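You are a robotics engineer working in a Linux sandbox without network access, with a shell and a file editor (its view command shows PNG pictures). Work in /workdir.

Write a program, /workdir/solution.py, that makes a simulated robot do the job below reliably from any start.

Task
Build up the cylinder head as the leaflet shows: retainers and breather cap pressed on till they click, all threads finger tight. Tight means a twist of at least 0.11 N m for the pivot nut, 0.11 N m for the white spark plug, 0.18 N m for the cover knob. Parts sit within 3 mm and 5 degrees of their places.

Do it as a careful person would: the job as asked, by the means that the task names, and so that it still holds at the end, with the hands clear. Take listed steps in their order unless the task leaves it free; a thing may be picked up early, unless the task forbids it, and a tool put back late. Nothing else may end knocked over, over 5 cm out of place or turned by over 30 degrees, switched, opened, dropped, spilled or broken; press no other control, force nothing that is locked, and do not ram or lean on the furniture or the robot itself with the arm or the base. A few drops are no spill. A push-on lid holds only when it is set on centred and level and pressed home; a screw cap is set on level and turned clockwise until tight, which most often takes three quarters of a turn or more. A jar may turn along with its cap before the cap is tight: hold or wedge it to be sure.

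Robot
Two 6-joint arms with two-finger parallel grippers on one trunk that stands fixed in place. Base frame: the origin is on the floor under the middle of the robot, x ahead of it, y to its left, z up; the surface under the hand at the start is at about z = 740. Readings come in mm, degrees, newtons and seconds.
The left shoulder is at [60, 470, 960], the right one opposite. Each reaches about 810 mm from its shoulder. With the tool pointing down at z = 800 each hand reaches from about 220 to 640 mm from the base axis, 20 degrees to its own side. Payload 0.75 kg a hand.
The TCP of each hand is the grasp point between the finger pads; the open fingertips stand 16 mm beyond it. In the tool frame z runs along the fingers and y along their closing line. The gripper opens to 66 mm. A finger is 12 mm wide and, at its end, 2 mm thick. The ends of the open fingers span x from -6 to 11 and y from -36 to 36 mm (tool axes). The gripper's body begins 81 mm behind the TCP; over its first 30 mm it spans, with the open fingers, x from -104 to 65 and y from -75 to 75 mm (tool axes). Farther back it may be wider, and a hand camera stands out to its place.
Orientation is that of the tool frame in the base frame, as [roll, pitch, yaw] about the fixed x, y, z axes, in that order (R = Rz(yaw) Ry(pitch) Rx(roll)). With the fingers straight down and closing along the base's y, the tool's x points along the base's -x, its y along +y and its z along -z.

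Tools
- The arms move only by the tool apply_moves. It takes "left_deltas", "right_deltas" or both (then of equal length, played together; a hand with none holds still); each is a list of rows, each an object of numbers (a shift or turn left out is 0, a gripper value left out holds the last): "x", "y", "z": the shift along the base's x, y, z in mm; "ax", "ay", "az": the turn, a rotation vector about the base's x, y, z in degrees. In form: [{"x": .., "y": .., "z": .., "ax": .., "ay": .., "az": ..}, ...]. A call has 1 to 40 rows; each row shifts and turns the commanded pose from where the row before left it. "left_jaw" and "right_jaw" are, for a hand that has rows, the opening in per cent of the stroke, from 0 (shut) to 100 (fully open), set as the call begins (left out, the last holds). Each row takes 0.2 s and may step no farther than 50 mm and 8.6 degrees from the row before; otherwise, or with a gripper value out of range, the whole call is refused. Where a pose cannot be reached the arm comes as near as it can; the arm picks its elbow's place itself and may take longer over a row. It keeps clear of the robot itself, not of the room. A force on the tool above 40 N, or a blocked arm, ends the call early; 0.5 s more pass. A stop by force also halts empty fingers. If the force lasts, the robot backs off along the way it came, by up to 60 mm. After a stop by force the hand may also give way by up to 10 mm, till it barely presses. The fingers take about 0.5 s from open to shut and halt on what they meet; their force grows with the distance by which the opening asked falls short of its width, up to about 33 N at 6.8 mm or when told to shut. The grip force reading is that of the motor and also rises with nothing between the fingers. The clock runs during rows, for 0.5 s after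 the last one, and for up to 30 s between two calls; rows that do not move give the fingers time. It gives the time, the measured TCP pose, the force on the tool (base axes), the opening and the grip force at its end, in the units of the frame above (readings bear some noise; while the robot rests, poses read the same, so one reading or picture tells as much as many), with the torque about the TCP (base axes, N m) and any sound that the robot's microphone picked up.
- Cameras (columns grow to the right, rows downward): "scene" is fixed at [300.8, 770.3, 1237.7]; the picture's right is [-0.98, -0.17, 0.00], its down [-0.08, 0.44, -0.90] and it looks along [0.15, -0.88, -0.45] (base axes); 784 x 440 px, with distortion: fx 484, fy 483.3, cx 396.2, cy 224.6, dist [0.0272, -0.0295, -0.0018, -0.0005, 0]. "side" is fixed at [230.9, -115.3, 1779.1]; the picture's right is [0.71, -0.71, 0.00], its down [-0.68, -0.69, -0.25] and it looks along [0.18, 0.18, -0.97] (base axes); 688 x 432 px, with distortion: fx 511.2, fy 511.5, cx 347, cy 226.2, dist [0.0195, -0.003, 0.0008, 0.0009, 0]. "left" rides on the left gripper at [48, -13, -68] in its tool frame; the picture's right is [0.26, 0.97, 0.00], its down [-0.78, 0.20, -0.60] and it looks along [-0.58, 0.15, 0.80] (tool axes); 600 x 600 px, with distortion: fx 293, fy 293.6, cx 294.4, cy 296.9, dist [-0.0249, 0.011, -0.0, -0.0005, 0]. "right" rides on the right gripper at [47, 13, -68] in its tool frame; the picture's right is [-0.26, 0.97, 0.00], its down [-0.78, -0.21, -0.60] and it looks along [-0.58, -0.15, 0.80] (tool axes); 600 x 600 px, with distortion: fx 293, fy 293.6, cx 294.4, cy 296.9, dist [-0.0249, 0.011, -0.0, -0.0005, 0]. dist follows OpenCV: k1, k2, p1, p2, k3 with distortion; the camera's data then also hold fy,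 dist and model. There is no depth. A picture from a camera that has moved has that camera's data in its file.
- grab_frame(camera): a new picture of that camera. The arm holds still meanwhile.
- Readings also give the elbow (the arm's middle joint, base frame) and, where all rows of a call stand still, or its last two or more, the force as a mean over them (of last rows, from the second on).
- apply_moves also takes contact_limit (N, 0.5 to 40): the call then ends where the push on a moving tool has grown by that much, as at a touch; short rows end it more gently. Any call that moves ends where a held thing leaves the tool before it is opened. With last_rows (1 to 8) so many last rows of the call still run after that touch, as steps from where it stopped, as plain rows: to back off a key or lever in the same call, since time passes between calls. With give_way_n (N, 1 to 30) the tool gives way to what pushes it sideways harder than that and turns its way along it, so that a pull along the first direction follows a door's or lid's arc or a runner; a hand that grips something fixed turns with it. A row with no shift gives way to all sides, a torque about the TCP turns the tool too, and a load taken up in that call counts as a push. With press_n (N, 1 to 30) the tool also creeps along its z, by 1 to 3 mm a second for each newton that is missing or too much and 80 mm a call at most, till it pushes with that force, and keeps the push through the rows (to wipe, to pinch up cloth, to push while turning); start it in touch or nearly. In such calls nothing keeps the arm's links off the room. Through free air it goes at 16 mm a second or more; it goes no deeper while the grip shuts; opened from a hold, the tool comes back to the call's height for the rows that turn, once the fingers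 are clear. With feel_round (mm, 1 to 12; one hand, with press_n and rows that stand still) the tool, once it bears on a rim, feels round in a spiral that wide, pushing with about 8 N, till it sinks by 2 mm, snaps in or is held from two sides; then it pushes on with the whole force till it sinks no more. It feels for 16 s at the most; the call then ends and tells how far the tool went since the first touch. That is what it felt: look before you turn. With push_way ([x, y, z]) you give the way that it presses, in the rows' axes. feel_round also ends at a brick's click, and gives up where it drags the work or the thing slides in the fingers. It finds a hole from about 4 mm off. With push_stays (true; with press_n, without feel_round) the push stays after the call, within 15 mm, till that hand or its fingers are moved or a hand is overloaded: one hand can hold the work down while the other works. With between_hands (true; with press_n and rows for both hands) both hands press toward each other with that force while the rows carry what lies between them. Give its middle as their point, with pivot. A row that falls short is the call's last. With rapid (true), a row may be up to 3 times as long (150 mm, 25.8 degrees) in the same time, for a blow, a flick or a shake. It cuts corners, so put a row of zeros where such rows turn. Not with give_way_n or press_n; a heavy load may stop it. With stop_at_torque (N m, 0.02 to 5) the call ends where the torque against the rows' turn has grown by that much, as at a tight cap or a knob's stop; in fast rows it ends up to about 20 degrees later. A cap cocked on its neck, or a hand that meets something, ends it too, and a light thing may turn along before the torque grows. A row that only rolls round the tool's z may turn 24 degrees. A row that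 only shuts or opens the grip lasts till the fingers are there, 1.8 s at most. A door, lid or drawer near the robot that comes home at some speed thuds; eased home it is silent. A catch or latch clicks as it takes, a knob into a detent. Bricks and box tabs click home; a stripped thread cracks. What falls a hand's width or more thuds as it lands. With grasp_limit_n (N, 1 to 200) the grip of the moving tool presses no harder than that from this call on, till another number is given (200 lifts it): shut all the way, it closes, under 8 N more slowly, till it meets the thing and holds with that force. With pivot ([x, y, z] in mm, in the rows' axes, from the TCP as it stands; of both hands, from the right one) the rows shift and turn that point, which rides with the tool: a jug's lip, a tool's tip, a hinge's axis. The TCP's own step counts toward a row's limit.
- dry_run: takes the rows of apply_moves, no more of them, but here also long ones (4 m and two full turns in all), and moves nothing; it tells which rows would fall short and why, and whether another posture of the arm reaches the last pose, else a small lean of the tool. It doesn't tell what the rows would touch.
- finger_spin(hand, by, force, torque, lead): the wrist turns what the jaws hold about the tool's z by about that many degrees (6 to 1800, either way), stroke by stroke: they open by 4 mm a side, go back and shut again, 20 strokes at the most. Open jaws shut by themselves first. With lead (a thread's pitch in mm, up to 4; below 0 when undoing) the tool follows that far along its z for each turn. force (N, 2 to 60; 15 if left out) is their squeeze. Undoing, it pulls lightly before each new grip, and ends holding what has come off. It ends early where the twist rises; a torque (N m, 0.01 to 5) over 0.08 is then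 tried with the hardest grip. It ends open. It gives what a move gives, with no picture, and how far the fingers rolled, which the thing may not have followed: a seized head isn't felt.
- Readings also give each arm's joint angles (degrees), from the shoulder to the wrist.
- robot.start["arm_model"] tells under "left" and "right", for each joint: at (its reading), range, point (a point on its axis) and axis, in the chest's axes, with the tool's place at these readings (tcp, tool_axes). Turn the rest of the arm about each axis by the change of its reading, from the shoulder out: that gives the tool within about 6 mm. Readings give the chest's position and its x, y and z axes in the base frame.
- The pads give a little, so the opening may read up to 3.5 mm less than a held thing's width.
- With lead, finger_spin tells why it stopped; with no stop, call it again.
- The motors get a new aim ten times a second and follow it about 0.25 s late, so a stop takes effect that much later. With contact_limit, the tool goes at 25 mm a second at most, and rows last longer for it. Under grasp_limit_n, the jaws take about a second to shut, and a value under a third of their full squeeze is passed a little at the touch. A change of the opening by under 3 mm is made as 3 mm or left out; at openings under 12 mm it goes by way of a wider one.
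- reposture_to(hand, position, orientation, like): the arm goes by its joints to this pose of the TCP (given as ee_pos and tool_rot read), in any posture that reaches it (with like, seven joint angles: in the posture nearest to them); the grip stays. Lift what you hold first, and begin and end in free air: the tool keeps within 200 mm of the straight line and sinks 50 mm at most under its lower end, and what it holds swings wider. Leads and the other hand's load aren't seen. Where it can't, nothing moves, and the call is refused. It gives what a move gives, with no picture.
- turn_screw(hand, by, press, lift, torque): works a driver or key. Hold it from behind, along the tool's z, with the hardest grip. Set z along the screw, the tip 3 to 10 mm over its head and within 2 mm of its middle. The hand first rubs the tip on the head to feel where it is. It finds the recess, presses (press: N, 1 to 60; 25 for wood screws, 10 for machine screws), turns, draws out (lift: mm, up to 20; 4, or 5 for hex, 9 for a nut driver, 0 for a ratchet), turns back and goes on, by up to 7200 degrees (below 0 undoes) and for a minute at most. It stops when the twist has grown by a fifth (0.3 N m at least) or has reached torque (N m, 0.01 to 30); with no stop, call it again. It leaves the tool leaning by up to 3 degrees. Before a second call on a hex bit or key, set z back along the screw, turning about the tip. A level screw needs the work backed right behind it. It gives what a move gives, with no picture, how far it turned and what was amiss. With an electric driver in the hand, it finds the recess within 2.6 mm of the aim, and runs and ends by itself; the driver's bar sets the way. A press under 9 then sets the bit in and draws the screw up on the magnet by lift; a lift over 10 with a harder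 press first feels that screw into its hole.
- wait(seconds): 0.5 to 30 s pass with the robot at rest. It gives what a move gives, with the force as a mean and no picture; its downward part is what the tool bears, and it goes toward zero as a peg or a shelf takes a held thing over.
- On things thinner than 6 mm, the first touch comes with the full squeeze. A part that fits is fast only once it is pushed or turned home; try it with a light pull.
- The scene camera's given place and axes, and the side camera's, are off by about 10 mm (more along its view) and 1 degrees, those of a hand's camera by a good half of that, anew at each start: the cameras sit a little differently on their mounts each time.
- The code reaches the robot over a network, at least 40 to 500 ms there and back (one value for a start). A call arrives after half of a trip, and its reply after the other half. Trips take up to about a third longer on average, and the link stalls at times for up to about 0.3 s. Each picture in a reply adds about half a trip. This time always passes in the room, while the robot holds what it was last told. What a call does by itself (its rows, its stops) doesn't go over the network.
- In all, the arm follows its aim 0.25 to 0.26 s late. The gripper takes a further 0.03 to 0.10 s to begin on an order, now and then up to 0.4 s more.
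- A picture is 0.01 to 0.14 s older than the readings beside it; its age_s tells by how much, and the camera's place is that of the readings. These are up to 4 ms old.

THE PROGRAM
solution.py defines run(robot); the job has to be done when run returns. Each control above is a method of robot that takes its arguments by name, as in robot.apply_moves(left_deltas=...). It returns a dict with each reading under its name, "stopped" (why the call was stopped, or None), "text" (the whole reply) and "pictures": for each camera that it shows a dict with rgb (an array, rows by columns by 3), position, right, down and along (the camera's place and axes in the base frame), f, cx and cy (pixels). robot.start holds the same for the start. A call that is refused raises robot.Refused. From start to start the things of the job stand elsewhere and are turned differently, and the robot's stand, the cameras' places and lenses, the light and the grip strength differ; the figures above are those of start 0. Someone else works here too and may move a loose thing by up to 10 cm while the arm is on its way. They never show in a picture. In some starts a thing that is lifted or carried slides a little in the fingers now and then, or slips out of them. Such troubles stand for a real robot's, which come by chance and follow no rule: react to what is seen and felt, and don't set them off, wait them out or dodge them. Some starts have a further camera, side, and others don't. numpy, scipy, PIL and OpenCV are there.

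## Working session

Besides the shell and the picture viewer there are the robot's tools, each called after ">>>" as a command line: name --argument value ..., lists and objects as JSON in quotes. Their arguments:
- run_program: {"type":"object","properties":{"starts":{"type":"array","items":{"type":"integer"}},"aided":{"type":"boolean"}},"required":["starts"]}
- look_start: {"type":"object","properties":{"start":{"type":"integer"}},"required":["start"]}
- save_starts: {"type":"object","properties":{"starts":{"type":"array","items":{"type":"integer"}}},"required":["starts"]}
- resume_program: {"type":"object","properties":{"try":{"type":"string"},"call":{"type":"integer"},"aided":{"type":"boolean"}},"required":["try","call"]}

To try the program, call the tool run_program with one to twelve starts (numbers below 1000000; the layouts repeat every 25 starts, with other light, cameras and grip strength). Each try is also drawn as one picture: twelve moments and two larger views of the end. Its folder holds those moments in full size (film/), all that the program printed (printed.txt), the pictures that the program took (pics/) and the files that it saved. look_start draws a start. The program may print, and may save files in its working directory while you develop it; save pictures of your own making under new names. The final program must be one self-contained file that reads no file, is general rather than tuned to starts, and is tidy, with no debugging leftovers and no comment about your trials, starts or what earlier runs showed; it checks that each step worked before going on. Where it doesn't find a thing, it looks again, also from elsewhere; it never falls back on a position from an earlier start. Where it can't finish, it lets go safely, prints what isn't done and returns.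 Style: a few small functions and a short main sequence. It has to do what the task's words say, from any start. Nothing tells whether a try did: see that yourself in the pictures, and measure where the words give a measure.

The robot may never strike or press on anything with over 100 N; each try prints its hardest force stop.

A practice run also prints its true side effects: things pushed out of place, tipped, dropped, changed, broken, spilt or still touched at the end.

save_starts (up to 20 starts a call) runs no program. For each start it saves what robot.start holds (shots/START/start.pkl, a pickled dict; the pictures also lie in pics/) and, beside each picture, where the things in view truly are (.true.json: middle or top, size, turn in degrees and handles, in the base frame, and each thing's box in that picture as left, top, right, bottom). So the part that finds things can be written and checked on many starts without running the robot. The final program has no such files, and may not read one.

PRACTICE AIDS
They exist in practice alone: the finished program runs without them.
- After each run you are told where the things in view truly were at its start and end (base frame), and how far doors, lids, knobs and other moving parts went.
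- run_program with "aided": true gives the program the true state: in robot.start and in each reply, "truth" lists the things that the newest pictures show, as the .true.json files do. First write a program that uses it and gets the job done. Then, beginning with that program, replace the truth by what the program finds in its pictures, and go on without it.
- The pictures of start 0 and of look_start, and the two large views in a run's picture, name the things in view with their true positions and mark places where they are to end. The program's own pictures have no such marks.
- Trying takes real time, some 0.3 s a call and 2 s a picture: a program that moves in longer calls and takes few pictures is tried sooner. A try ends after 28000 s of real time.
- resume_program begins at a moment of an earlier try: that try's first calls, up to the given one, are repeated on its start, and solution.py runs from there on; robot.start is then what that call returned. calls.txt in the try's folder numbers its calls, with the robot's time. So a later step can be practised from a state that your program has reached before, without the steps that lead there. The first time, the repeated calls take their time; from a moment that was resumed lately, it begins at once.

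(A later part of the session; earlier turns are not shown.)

View /workdir/v/b.png

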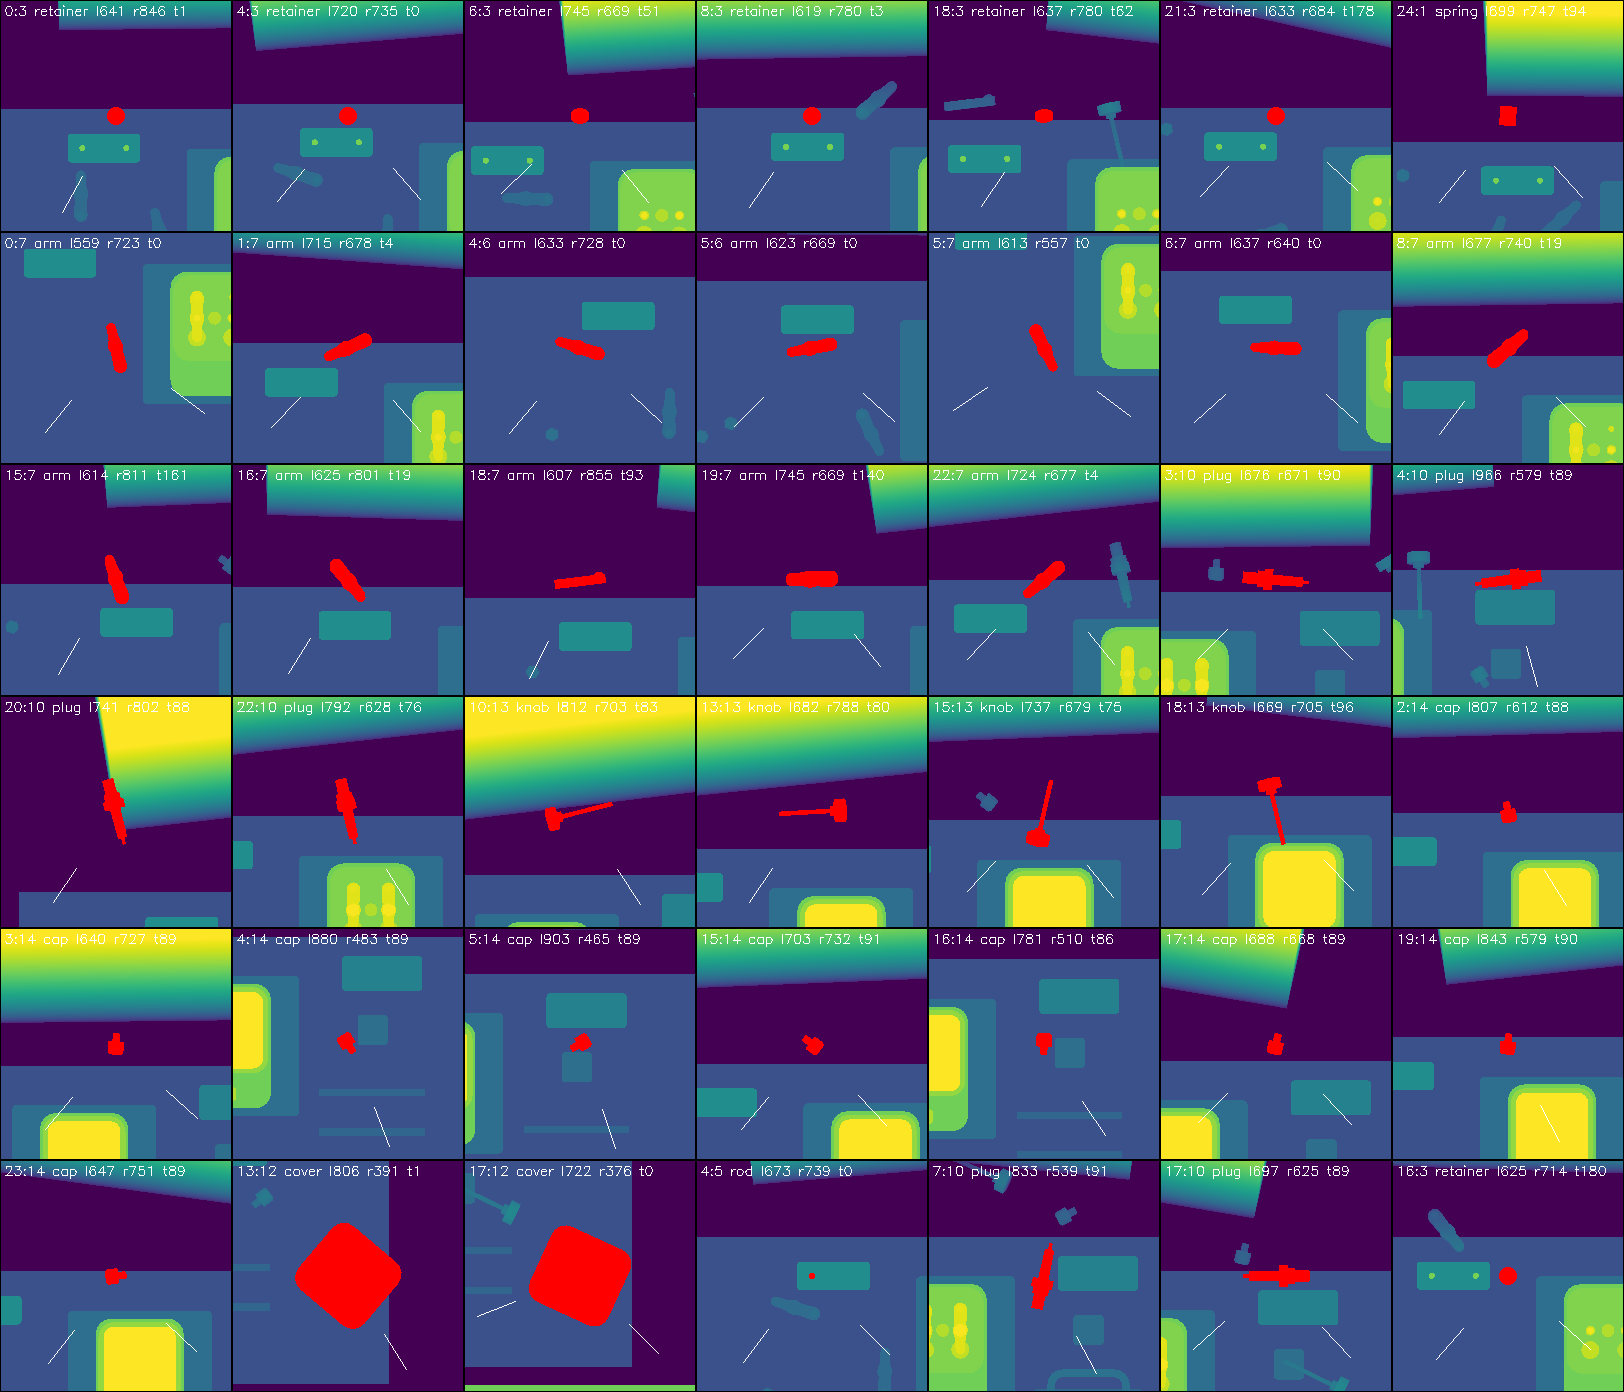

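```bash
cd /workdir; wc -l src/*.py dev/*.py tools/*
```

```text
   233 src/arm.py
   344 src/find.py
   181 src/geom.py
   356 src/job.py
   107 src/kin.py
   125 src/parts.py
   174 src/plan.py
   140 src/sight.py
    63 src/world.py
    92 dev/base.py
   119 dev/edge.py
   123 dev/phys.py
    12 dev/rec.py
    25 tools/armfit.py
    14 tools/armfit2.py
    21 tools/board.py
    16 tools/dq.py
    20 tools/f1.py
    19 tools/f2.py
    19 tools/f3.py
    42 tools/f4.py
    14 tools/f5.py
    15 tools/f6.py
    16 tools/f7.py
     1 tools/fall.sh
     5 tools/fing.py
    23 tools/fing0.py
     9 tools/fing2.py
    45 tools/fingfit.py
    19 tools/g1.py
    48 tools/headfit.py
    13 tools/headfit2.py
    10 tools/hyst.py
    12 tools/hyst2.py
    14 tools/hyst3.py
    14 tools/hyst4.py
    55 tools/ikfit.py
    12 tools/ikfit2.py
     9 tools/lay.py
    27 tools/leaf.py
    24 tools/matfit.py
    16 tools/mont.py
    24 tools/over.py
    37 tools/p1.py
    15 tools/p2.py
    21 tools/p3.py
     1 tools/pall.sh
     9 tools/plot.py
    29 tools/rect.py
    26 tools/replay.py
    13 tools/servo.py
    18 tools/sfm.py
    12 tools/steps.py
    28 tools/surv.py
    21 tools/t1.py
    12 tools/tint.py
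    35 tools/track.py
    24 tools/trackall.py
    24 tools/tri.py
  2995 total
```

```bash
cd /workdir; cat src/geom.py src/world.py src/kin.py
```

```text
import itertools
from collections import Counter, namedtuple
from contextlib import suppress
from dataclasses import dataclass
from functools import cache, cached_property

import cv2
import numpy as np
from numpy.linalg import inv, norm
from scipy.optimize import LinearConstraint, milp
from scipy.spatial import ConvexHull
from scipy.spatial.transform import Rotation

# ---------------------------------------------------------------- geometry

X, Y, Z = np.eye(3)


def unit(v):
    return np.asarray(v, float) / (norm(v, axis=-1, keepdims=True) + 1e-12)


def turn(degrees):
    """Rotation matrix of a rotation vector."""
    return cv2.Rodrigues(np.radians(np.asarray(degrees, float)))[0]


def turn_vector(rotation):
    return np.degrees(cv2.Rodrigues(np.ascontiguousarray(rotation[:3, :3]))[0].ravel())


def angle(a, b):
    return np.degrees(np.arccos(np.clip(unit(a) @ unit(b), -1, 1)))


def bearing(v):
    return np.degrees(np.arctan2(v[1], v[0]))


def pose(place=(0, 0, 0), rotation=np.eye(3)):
    frame = np.eye(4)
    frame[:3, :3], frame[:3, 3] = rotation, place
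    return frame


def nudge(x):
    return pose(x[:3], turn(x[3:6]))


def apply(frame, points):
    return np.asarray(points, float) @ frame[:3, :3].T + frame[:3, 3]


def apply_each(frames, points):
    return points @ frames[:, :3, :3].transpose(0, 2, 1) + frames[:, None, :3, 3]


def lifted(frame, height, way=Z):
    return pose(height * way) @ frame


def about(point, degrees):
    """The motion that turns round a point."""
    return pose(point, turn(degrees)) @ pose(-np.asarray(point, float))


def ring(radius, z, centre=(0, 0), sides=24):
    t = np.arange(sides) * 2 * np.pi / sides
    return np.c_[centre[0] + radius * np.cos(t), centre[1] + radius * np.sin(t), np.full(sides, z)]


def plate(size, radius, z, centre=(0, 0)):
    """Corners of a rectangle with rounded corners."""
    steps = np.linspace(0, 90, 5 if radius else 1)
    t = np.radians(np.concatenate([steps + 90 * k for k in range(4)]))
    corners = np.repeat([(1, 1), (-1, 1), (-1, -1), (1, -1)], len(steps), 0)
    xy = centre + corners * (np.array(size) / 2 - radius) + radius * np.c_[np.cos(t), np.sin(t)]
    return np.c_[xy, np.full(len(t), z)]


def prism(outline, top):
    return np.vstack([outline, outline * (1, 1, 0) + top * Z])


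def post(radius, bottom, top, centre=(0, 0), sides=24):
    return prism(ring(radius, bottom, centre, sides), top)


def faces(corners):
    """Bounding planes of the convex hull."""
    return np.unique(ConvexHull(corners).equations.round(5), axis=0)


def depth_outside(solids, points):
    """How far each point is, at the least, from the nearest solid; negative inside."""
    return np.min([(points @ s[:, :3].T + s[:, 3]).max(-1) for s in solids], 0)


def entry(solid, eye, rays):
    """After how many of its lengths each ray enters the solid."""
    rate = rays @ solid[:, :3].T
    t = -(solid[:, :3] @ eye + solid[:, 3]) / np.where(rate == 0, 1e-9, rate)
    enter, leave = np.where(rate < 0, t, 0).max(1), np.where(rate >= 0, t, np.inf).min(1)
    return np.where(enter < leave, enter, np.inf)


def behind(solid, eye, points):
    """Which points the solid hides from the eye."""
    return entry(solid, eye, points - eye) < 1.0002


def moved(solids, frame):
    back = inv(frame)
    return [solid @ back for solid in solids]


def scatter(triangles, area):
    """About one point for each `area` of the triangles, with the number of its triangle."""
    total = np.cumsum(norm(np.cross(*(triangles[:, 1:] - triangles[:, :1]).transpose(1, 0, 2)), axis=1) / 2)
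    for n, i in enumerate(np.searchsorted(total, np.arange(area / 2, total[-1], area))):
        a, b = sorted((n * 0.7549 % 1, n * 0.5698 % 1))
        yield i, (a, b - a, 1 - b) @ triangles[i]


class Shape:
    """Convex solids with rims and printed lines on them, sampled along their edges."""

    SMOOTH, SHARP, PRINTED = range(3)

    def __init__(self, solids, rims=(), prints=(), lines=(), step=2.0):
        self.solids = [faces(corners) for corners in solids]
        self.corners = np.vstack([*solids, *lines])
        self.step, rows, skin = step, [], []
        for owner, corners in enumerate(solids):
            hull = ConvexHull(corners)
            skin += [np.r_[p, hull.equations[i, :3], owner] for i, p in scatter(corners[hull.simplices], 2 * step ** 2)]
            for i, k in itertools.product(range(len(hull.simplices)), range(3)):
                j = hull.neighbors[i, k]
                n1, n2 = hull.equations[[i, j], :3]
                if i < j and n1 @ n2 < 0.9999:
                    ends = corners[np.delete(hull.simplices[i], k)]
                    rows += self._sample(*ends, n1, n2, n1 @ n2 < 0.8, owner)
        for kind, loops in ((self.SHARP, rims), (self.PRINTED, prints)):
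            for loop in loops:
                up = unit(np.cross(loop[1] - loop[0], loop[2] - loop[1]))
                for a, b in zip(loop, np.roll(loop, -1, 0)):
                    rows += self._sample(a + 0.1 * up, b + 0.1 * up, up, up, kind, -1)
        for a, b in lines:
            rows += self._sample(a, b, Z, -Z, self.SHARP, -1)
        self.rows, self.skin = (self._bare(np.array(found)) for found in (rows, skin))

    def _sample(self, a, b, n1, n2, kind, owner):
        count = max(1, round(norm(b - a) / self.step))
        return [np.r_[a + (b - a) * (k + 0.5) / count, unit(b - a), n1, n2, kind, norm(b - a) / count, owner] for k in range(count)]

    def _bare(self, rows):
        """Leave out what lies within or against another of the solids."""
        for owner, solid in enumerate(self.solids):
            rows = rows[(rows[:, -1] == owner) | (depth_outside([solid], rows[:, :3]) > 0.01)] if len(rows) else rows
        return rows

    def _unhidden(self, rows, eye):
        for owner, solid in enumerate(self.solids):
            rows = rows[(rows[:, -1] == owner) | ~behind(solid, eye, rows[:, :3])]
        return rows

    def edges(self, eye):
        """Points, directions and kinds of the edges that show from the eye."""
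        rows = self.rows
        f1, f2 = (((eye - rows[:, :3]) * rows[:, k:k + 3]).sum(1) > 0 for k in (6, 9))
        rows = self._unhidden(rows[(f1 != f2) | (f1 & (rows[:, 12] != self.SMOOTH))], eye)
        return rows[:, :3], rows[:, 3:6], rows[:, 12] == self.PRINTED

    def surface(self, eye):
        """Points of the surface that shows from the eye, the area that each shows, and its solid."""
        rows = self._unhidden(self.skin[((eye - self.skin[:, :3]) * self.skin[:, 3:6]).sum(1) > 0], eye)
        return rows[:, :3], 2 * self.step ** 2 * (unit(eye - rows[:, :3]) * rows[:, 3:6]).sum(1), rows[:, 6].astype(int)


HOOK = [lambda *a: None]  # dev
note = lambda *a: HOOK[0](*a)  # dev
from sight import *

# ---------------------------------------------------------------- the work
# Work frame: the origin is on the board under the middle of the head, x points to the leaflet.

BOARD_SIZE, BOARD_MIDDLE, BOARD_THICK = (309, 721), (-30.1, 0), 10
TABLE_HEIGHT = 740
SIDES = (20, -20)


BLOCKS = [(BOARD_SIZE, BOARD_MIDDLE, 0, 0), ((32.6, 82.6), (80.3, 175.5), 4, 29.5),
          ((39.7, 90.9), (82.5, -176.3), 4, 21), ((34.4, 34.4), (18.2, -165.6), 4, 11.3),
          ((159.5, 163.5), (0, 0), 5, 11), ((8, 120), (-52.5, -165), 0, 8), ((8, 120), (-97.5, -165), 0, 8)]
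ENGINE = prism(plate((141.6, 100.4), 18.5, 11), 90)
TUB = prism(plate((320, 250), 0, -BOARD_THICK, (250, -560)), 85)
TABLE = prism(plate((3000, 3000), 0, -500), -BOARD_THICK)


BLUE, YELLOW, CORK, RED, BLACK, WHITE, STEEL = range(7)


def fixtures():
    """The board with its print, the holders and the bare head."""
    solids = [prism(plate(size, radius, 0 if top else -BOARD_THICK, middle), top) for size, middle, radius, top in BLOCKS]
    solids += [ENGINE, prism(plate((98, 94), 18.5, 90, (18, 0)), 98), post(7.4, 98, 118, (18, 0))]
    for y in SIDES:
        solids += [post(5.5, 98, 128, (18, y)), post(3.8, 128, 147, (18, y)), post(2.6, 104, 127, (-4, y))]
    rims = [ring(11.6, 98, (-54.2, 0)), ring(7.9, 98, (-54.2, 0)), plate((77.2, 71.5), 7.4, 104, (18, 0)),
            ring(7.2, 21, (82.5, -150.6)), ring(3.1, 21, (82.5, -205.8)), ring(4.7, 11.3, (18.2, -165.6))]
    prints = [ring(13.9, 0, (x, y)) for x in (-125, -65) for y in (150, 200)]
    prints += [ring(11.8, 0, (x, 270.1)) for x in (-124.7, -65)]
    prints += [plate((66.8, 25.3), 5, 0, (3.5, y)) for y in (150, 200)]
    prints += [plate((167.2, 172.2), 5, 0), plate((107.2, 104.2), 5, 0, (-15.2, -285.7))]
    return Shape(solids, rims, prints, step=4)


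def floor_height(xy):
    """The height of what a thing would rest on there."""
    height = np.full(xy.shape[:-1], -float(BOARD_THICK))
    for size, middle, _, top in BLOCKS:
        height[(np.abs(xy[..., 0] - middle[0]) < size[0] / 2) & (np.abs(xy[..., 1] - middle[1]) < size[1] / 2)] = top
    return height


def find_board(pictures):
    """The rough pose of the work frame in the base frame, from the board's green."""
    grid = np.dstack([*np.mgrid[0:1000:8, -1000:1000:8], np.full((125, 250), TABLE_HEIGHT + BOARD_THICK)])
    green, seen = np.zeros((2, *grid.shape[:2]), np.float32)
    for picture in pictures:
        points = apply(inv(picture.pose), grid)
        r, g, b = sample(cv2.blur(np.float32(picture.rgb), (3, 3)), picture.pixels(points)).transpose(2, 0, 1) + 4
        shown = picture.shows(points.reshape(-1, 3)).reshape(seen.shape)
        green += shown * (g > 1.27 * r) * (g > b) * (b > 0.7 * g)
        seen += shown * (g > 0.4 * np.percentile(picture.rgb, 90))
    vote, fits = green / np.maximum(np.maximum(seen, green), 1), []
    for yaw in np.arange(-30, 30.1, 1.5):
        cells = np.dstack(np.mgrid[-440:441:8, -440:441:8]) @ turn(yaw * Z)[:2, :2]
        inside = (np.abs(cells - BOARD_MIDDLE) < np.divide(BOARD_SIZE, 2)).all(2) & (np.abs(cells) > 80).any(2)
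        score = cv2.filter2D(vote, -1, np.float32(inside), borderType=cv2.BORDER_CONSTANT)
        score = cv2.GaussianBlur(score, (0, 0), 2)
        fits.append((score.max(), yaw, grid.reshape(-1, 3)[score.argmax()]))
    score, yaw, place = max(fits, key=lambda found: found[0] * (1 - (found[1] / 100) ** 2))
    return pose(place, turn(yaw * Z)) if score > 300 else None
from world import *

# ---------------------------------------------------------------- the arms' build

UPPER, FORE, HAND, BEND = 305.86, 300.0, 199.7, 11.236
LIMITS = np.array([(-170, 170), (-100, 66), (16, 170), (-165, 165), (10, 121), (-170, 170)])
DOWN = np.diag([-1.0, 1, -1])
STROKE = 66.0
FINGER_TIP = np.array([(-1.32, -0.1, 14.7), (8.43, 0.04, 15), (8.28, 1.9, 15), (-1.3, 1.9, 14.7)])
FINGER_ROOT = np.array([(-13.83, 3.4, -20), (15.03, 3.85, -20), (15.3, 17.28, -20), (-13.8, 17.3, -20)])


def forward(q):
    """The tool's pose, from the shoulder, at these joint angles."""
    waist = turn(q[0] * Z)
    fore = waist @ turn((q[1] + q[2]) * Y)
    tool = fore @ turn(q[3] * Z) @ turn(q[4] * Y) @ turn(q[5] * Z)
    return pose(UPPER * waist @ turn((q[1] + BEND) * Y) @ Z + FORE * fore @ Z + HAND * tool @ Z, tool)


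def inverse(tool):
    """Joint angles for poses from the shoulder; beyond reach the elbow is dead straight, which is past its limit."""
    x, y, z = np.moveaxis(tool[..., :3, 3] - HAND * tool[..., :3, 2], -1, 0)
    elbow = np.arccos(np.clip((x * x + y * y + z * z - UPPER ** 2 - FORE ** 2) / (2 * UPPER * FORE), -1, 1))
    waist, upper = np.arctan2(y, x), np.arctan2(np.hypot(x, y), z) - np.arctan2(FORE * np.sin(elbow), UPPER + FORE * np.cos(elbow))
    m = Rotation.from_euler("yz", np.stack([upper + elbow, waist], -1)).inv().as_matrix() @ tool[..., :3, :3]
    wrist = np.arctan2(m[..., 1, 2], m[..., 0, 2]), np.arccos(m[..., 2, 2].clip(-1, 1)), np.arctan2(m[..., 2, 1], -m[..., 2, 0])
    return np.degrees(np.stack([waist, upper, elbow, *wrist], -1)) + (0, -BEND, BEND, 0, 0, 0)


def allowed(q, margin=0):
    return ((LIMITS[:, 0] + margin < q) & (q < LIMITS[:, 1] - margin)).all(-1)


def fingers(gap, length=1.0, margin=0.0):
    """Corners of both fingers; `length` 1 reaches 35 mm back from the tips."""
    corners = np.vstack([FINGER_TIP, FINGER_TIP + length * (FINGER_ROOT - FINGER_TIP)])
    corners = corners + margin * np.array([(-1, -1, 1), (1, -1, 1), (1, 1, 1), (-1, 1, 1)] * 2)
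    return [(corners + gap / 2 * Y) * (1, s, 1) for s in (1, -1)]


def finger_outline(gap):
    pairs = ((0, 4), (0, 1), (2, 6))
    return Shape([], lines=[finger[[a, b]] for finger in fingers(gap, 0.9) for a, b in pairs], step=1.0)


class Calibration:
    """Kalman filter of what one arm's readings leave out.

    State: the work's place and turn (4), the camera's seat (6), steady (6) and passing (6) joint errors.
    """

    PRIOR = np.r_[25, 25, 3, 3, 5, 5, 8, 0.7, 0.7, 0.7, 1.5, 1, 1, 3, 2.5, 4, np.zeros(6)]
    PLAY = np.array([0.1, 0.12, 0.12, 0.25, 0.25, 0.3])

    def __init__(self, work, mount):
        self.work, self.mount, self.q = work, mount, None
        self.state, self.spread = np.zeros(22), np.diag(self.PRIOR ** 2)

    def base(self, state=None):
        """The shoulder's pose in the work frame."""
        s = self.state if state is None else state
        return inv(self.work @ pose(s[:3], turn(s[3] * Z)))

    def offset(self, state=None):
        s = self.state if state is None else state
        return s[10:16] + s[16:]

    def tool(self, q, state=None):
        return self.base(state) @ forward(q + self.offset(state))

    def seat(self, state=None):
        return self.mount @ nudge((self.state if state is None else state)[4:10])

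    def travel(self, q):
        """The passing errors fade as the joints move."""
        way = 1e3 if self.q is None else np.abs(q - self.q) + 0.1 * np.abs(q - self.q).max()
        keep = np.r_[np.ones(16), np.exp(-(way + 0.3) / 12) * np.ones(6)]
        self.q, self.state = q, self.state * keep
        self.spread = keep[:, None] * self.spread * keep + np.diag((1 - keep ** 2) * np.r_[np.zeros(16), self.PLAY] ** 2)

    def loosen(self, mm):
        """The board may have shifted by about that much."""
        self.spread = self.spread + np.diag(np.r_[mm, mm, 0, mm / 4, np.zeros(18)] ** 2)

    def learn(self, picture, shape, frame_of, least=0.65):
        """Correct the state from a shape that stands at frame_of(state) before the camera; gives the share of it that was found."""
        root = np.linalg.cholesky(self.spread + 1e-9 * np.eye(22))
        views, x = [(picture, shape)], np.zeros(22)

        def place(x):
            return [frame_of(self.state + root @ x)]

        found = list(linearise(views, place, x))
        if not found or len(found[0][1]) < 40:
            return None
        doubt = np.median(norm(found[0][4], axis=(1, 2)))
        for attempt in range(4 if doubt > 4 else 1):
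            if doubt > 4:
                x = search(views, place, x, np.geomspace(doubt, 3, int(doubt ** 0.4) + 7), attempt)
            x, information, share = fit(views, place, x, (7, 4, 2, 2))
            if share > least:
                break
        self.debug = doubt, x @ x, len(found[0][1])  # dev
        if share > least:
            self.state, self.spread = self.state + root @ x, root @ inv(information) @ root.T
        return share
```

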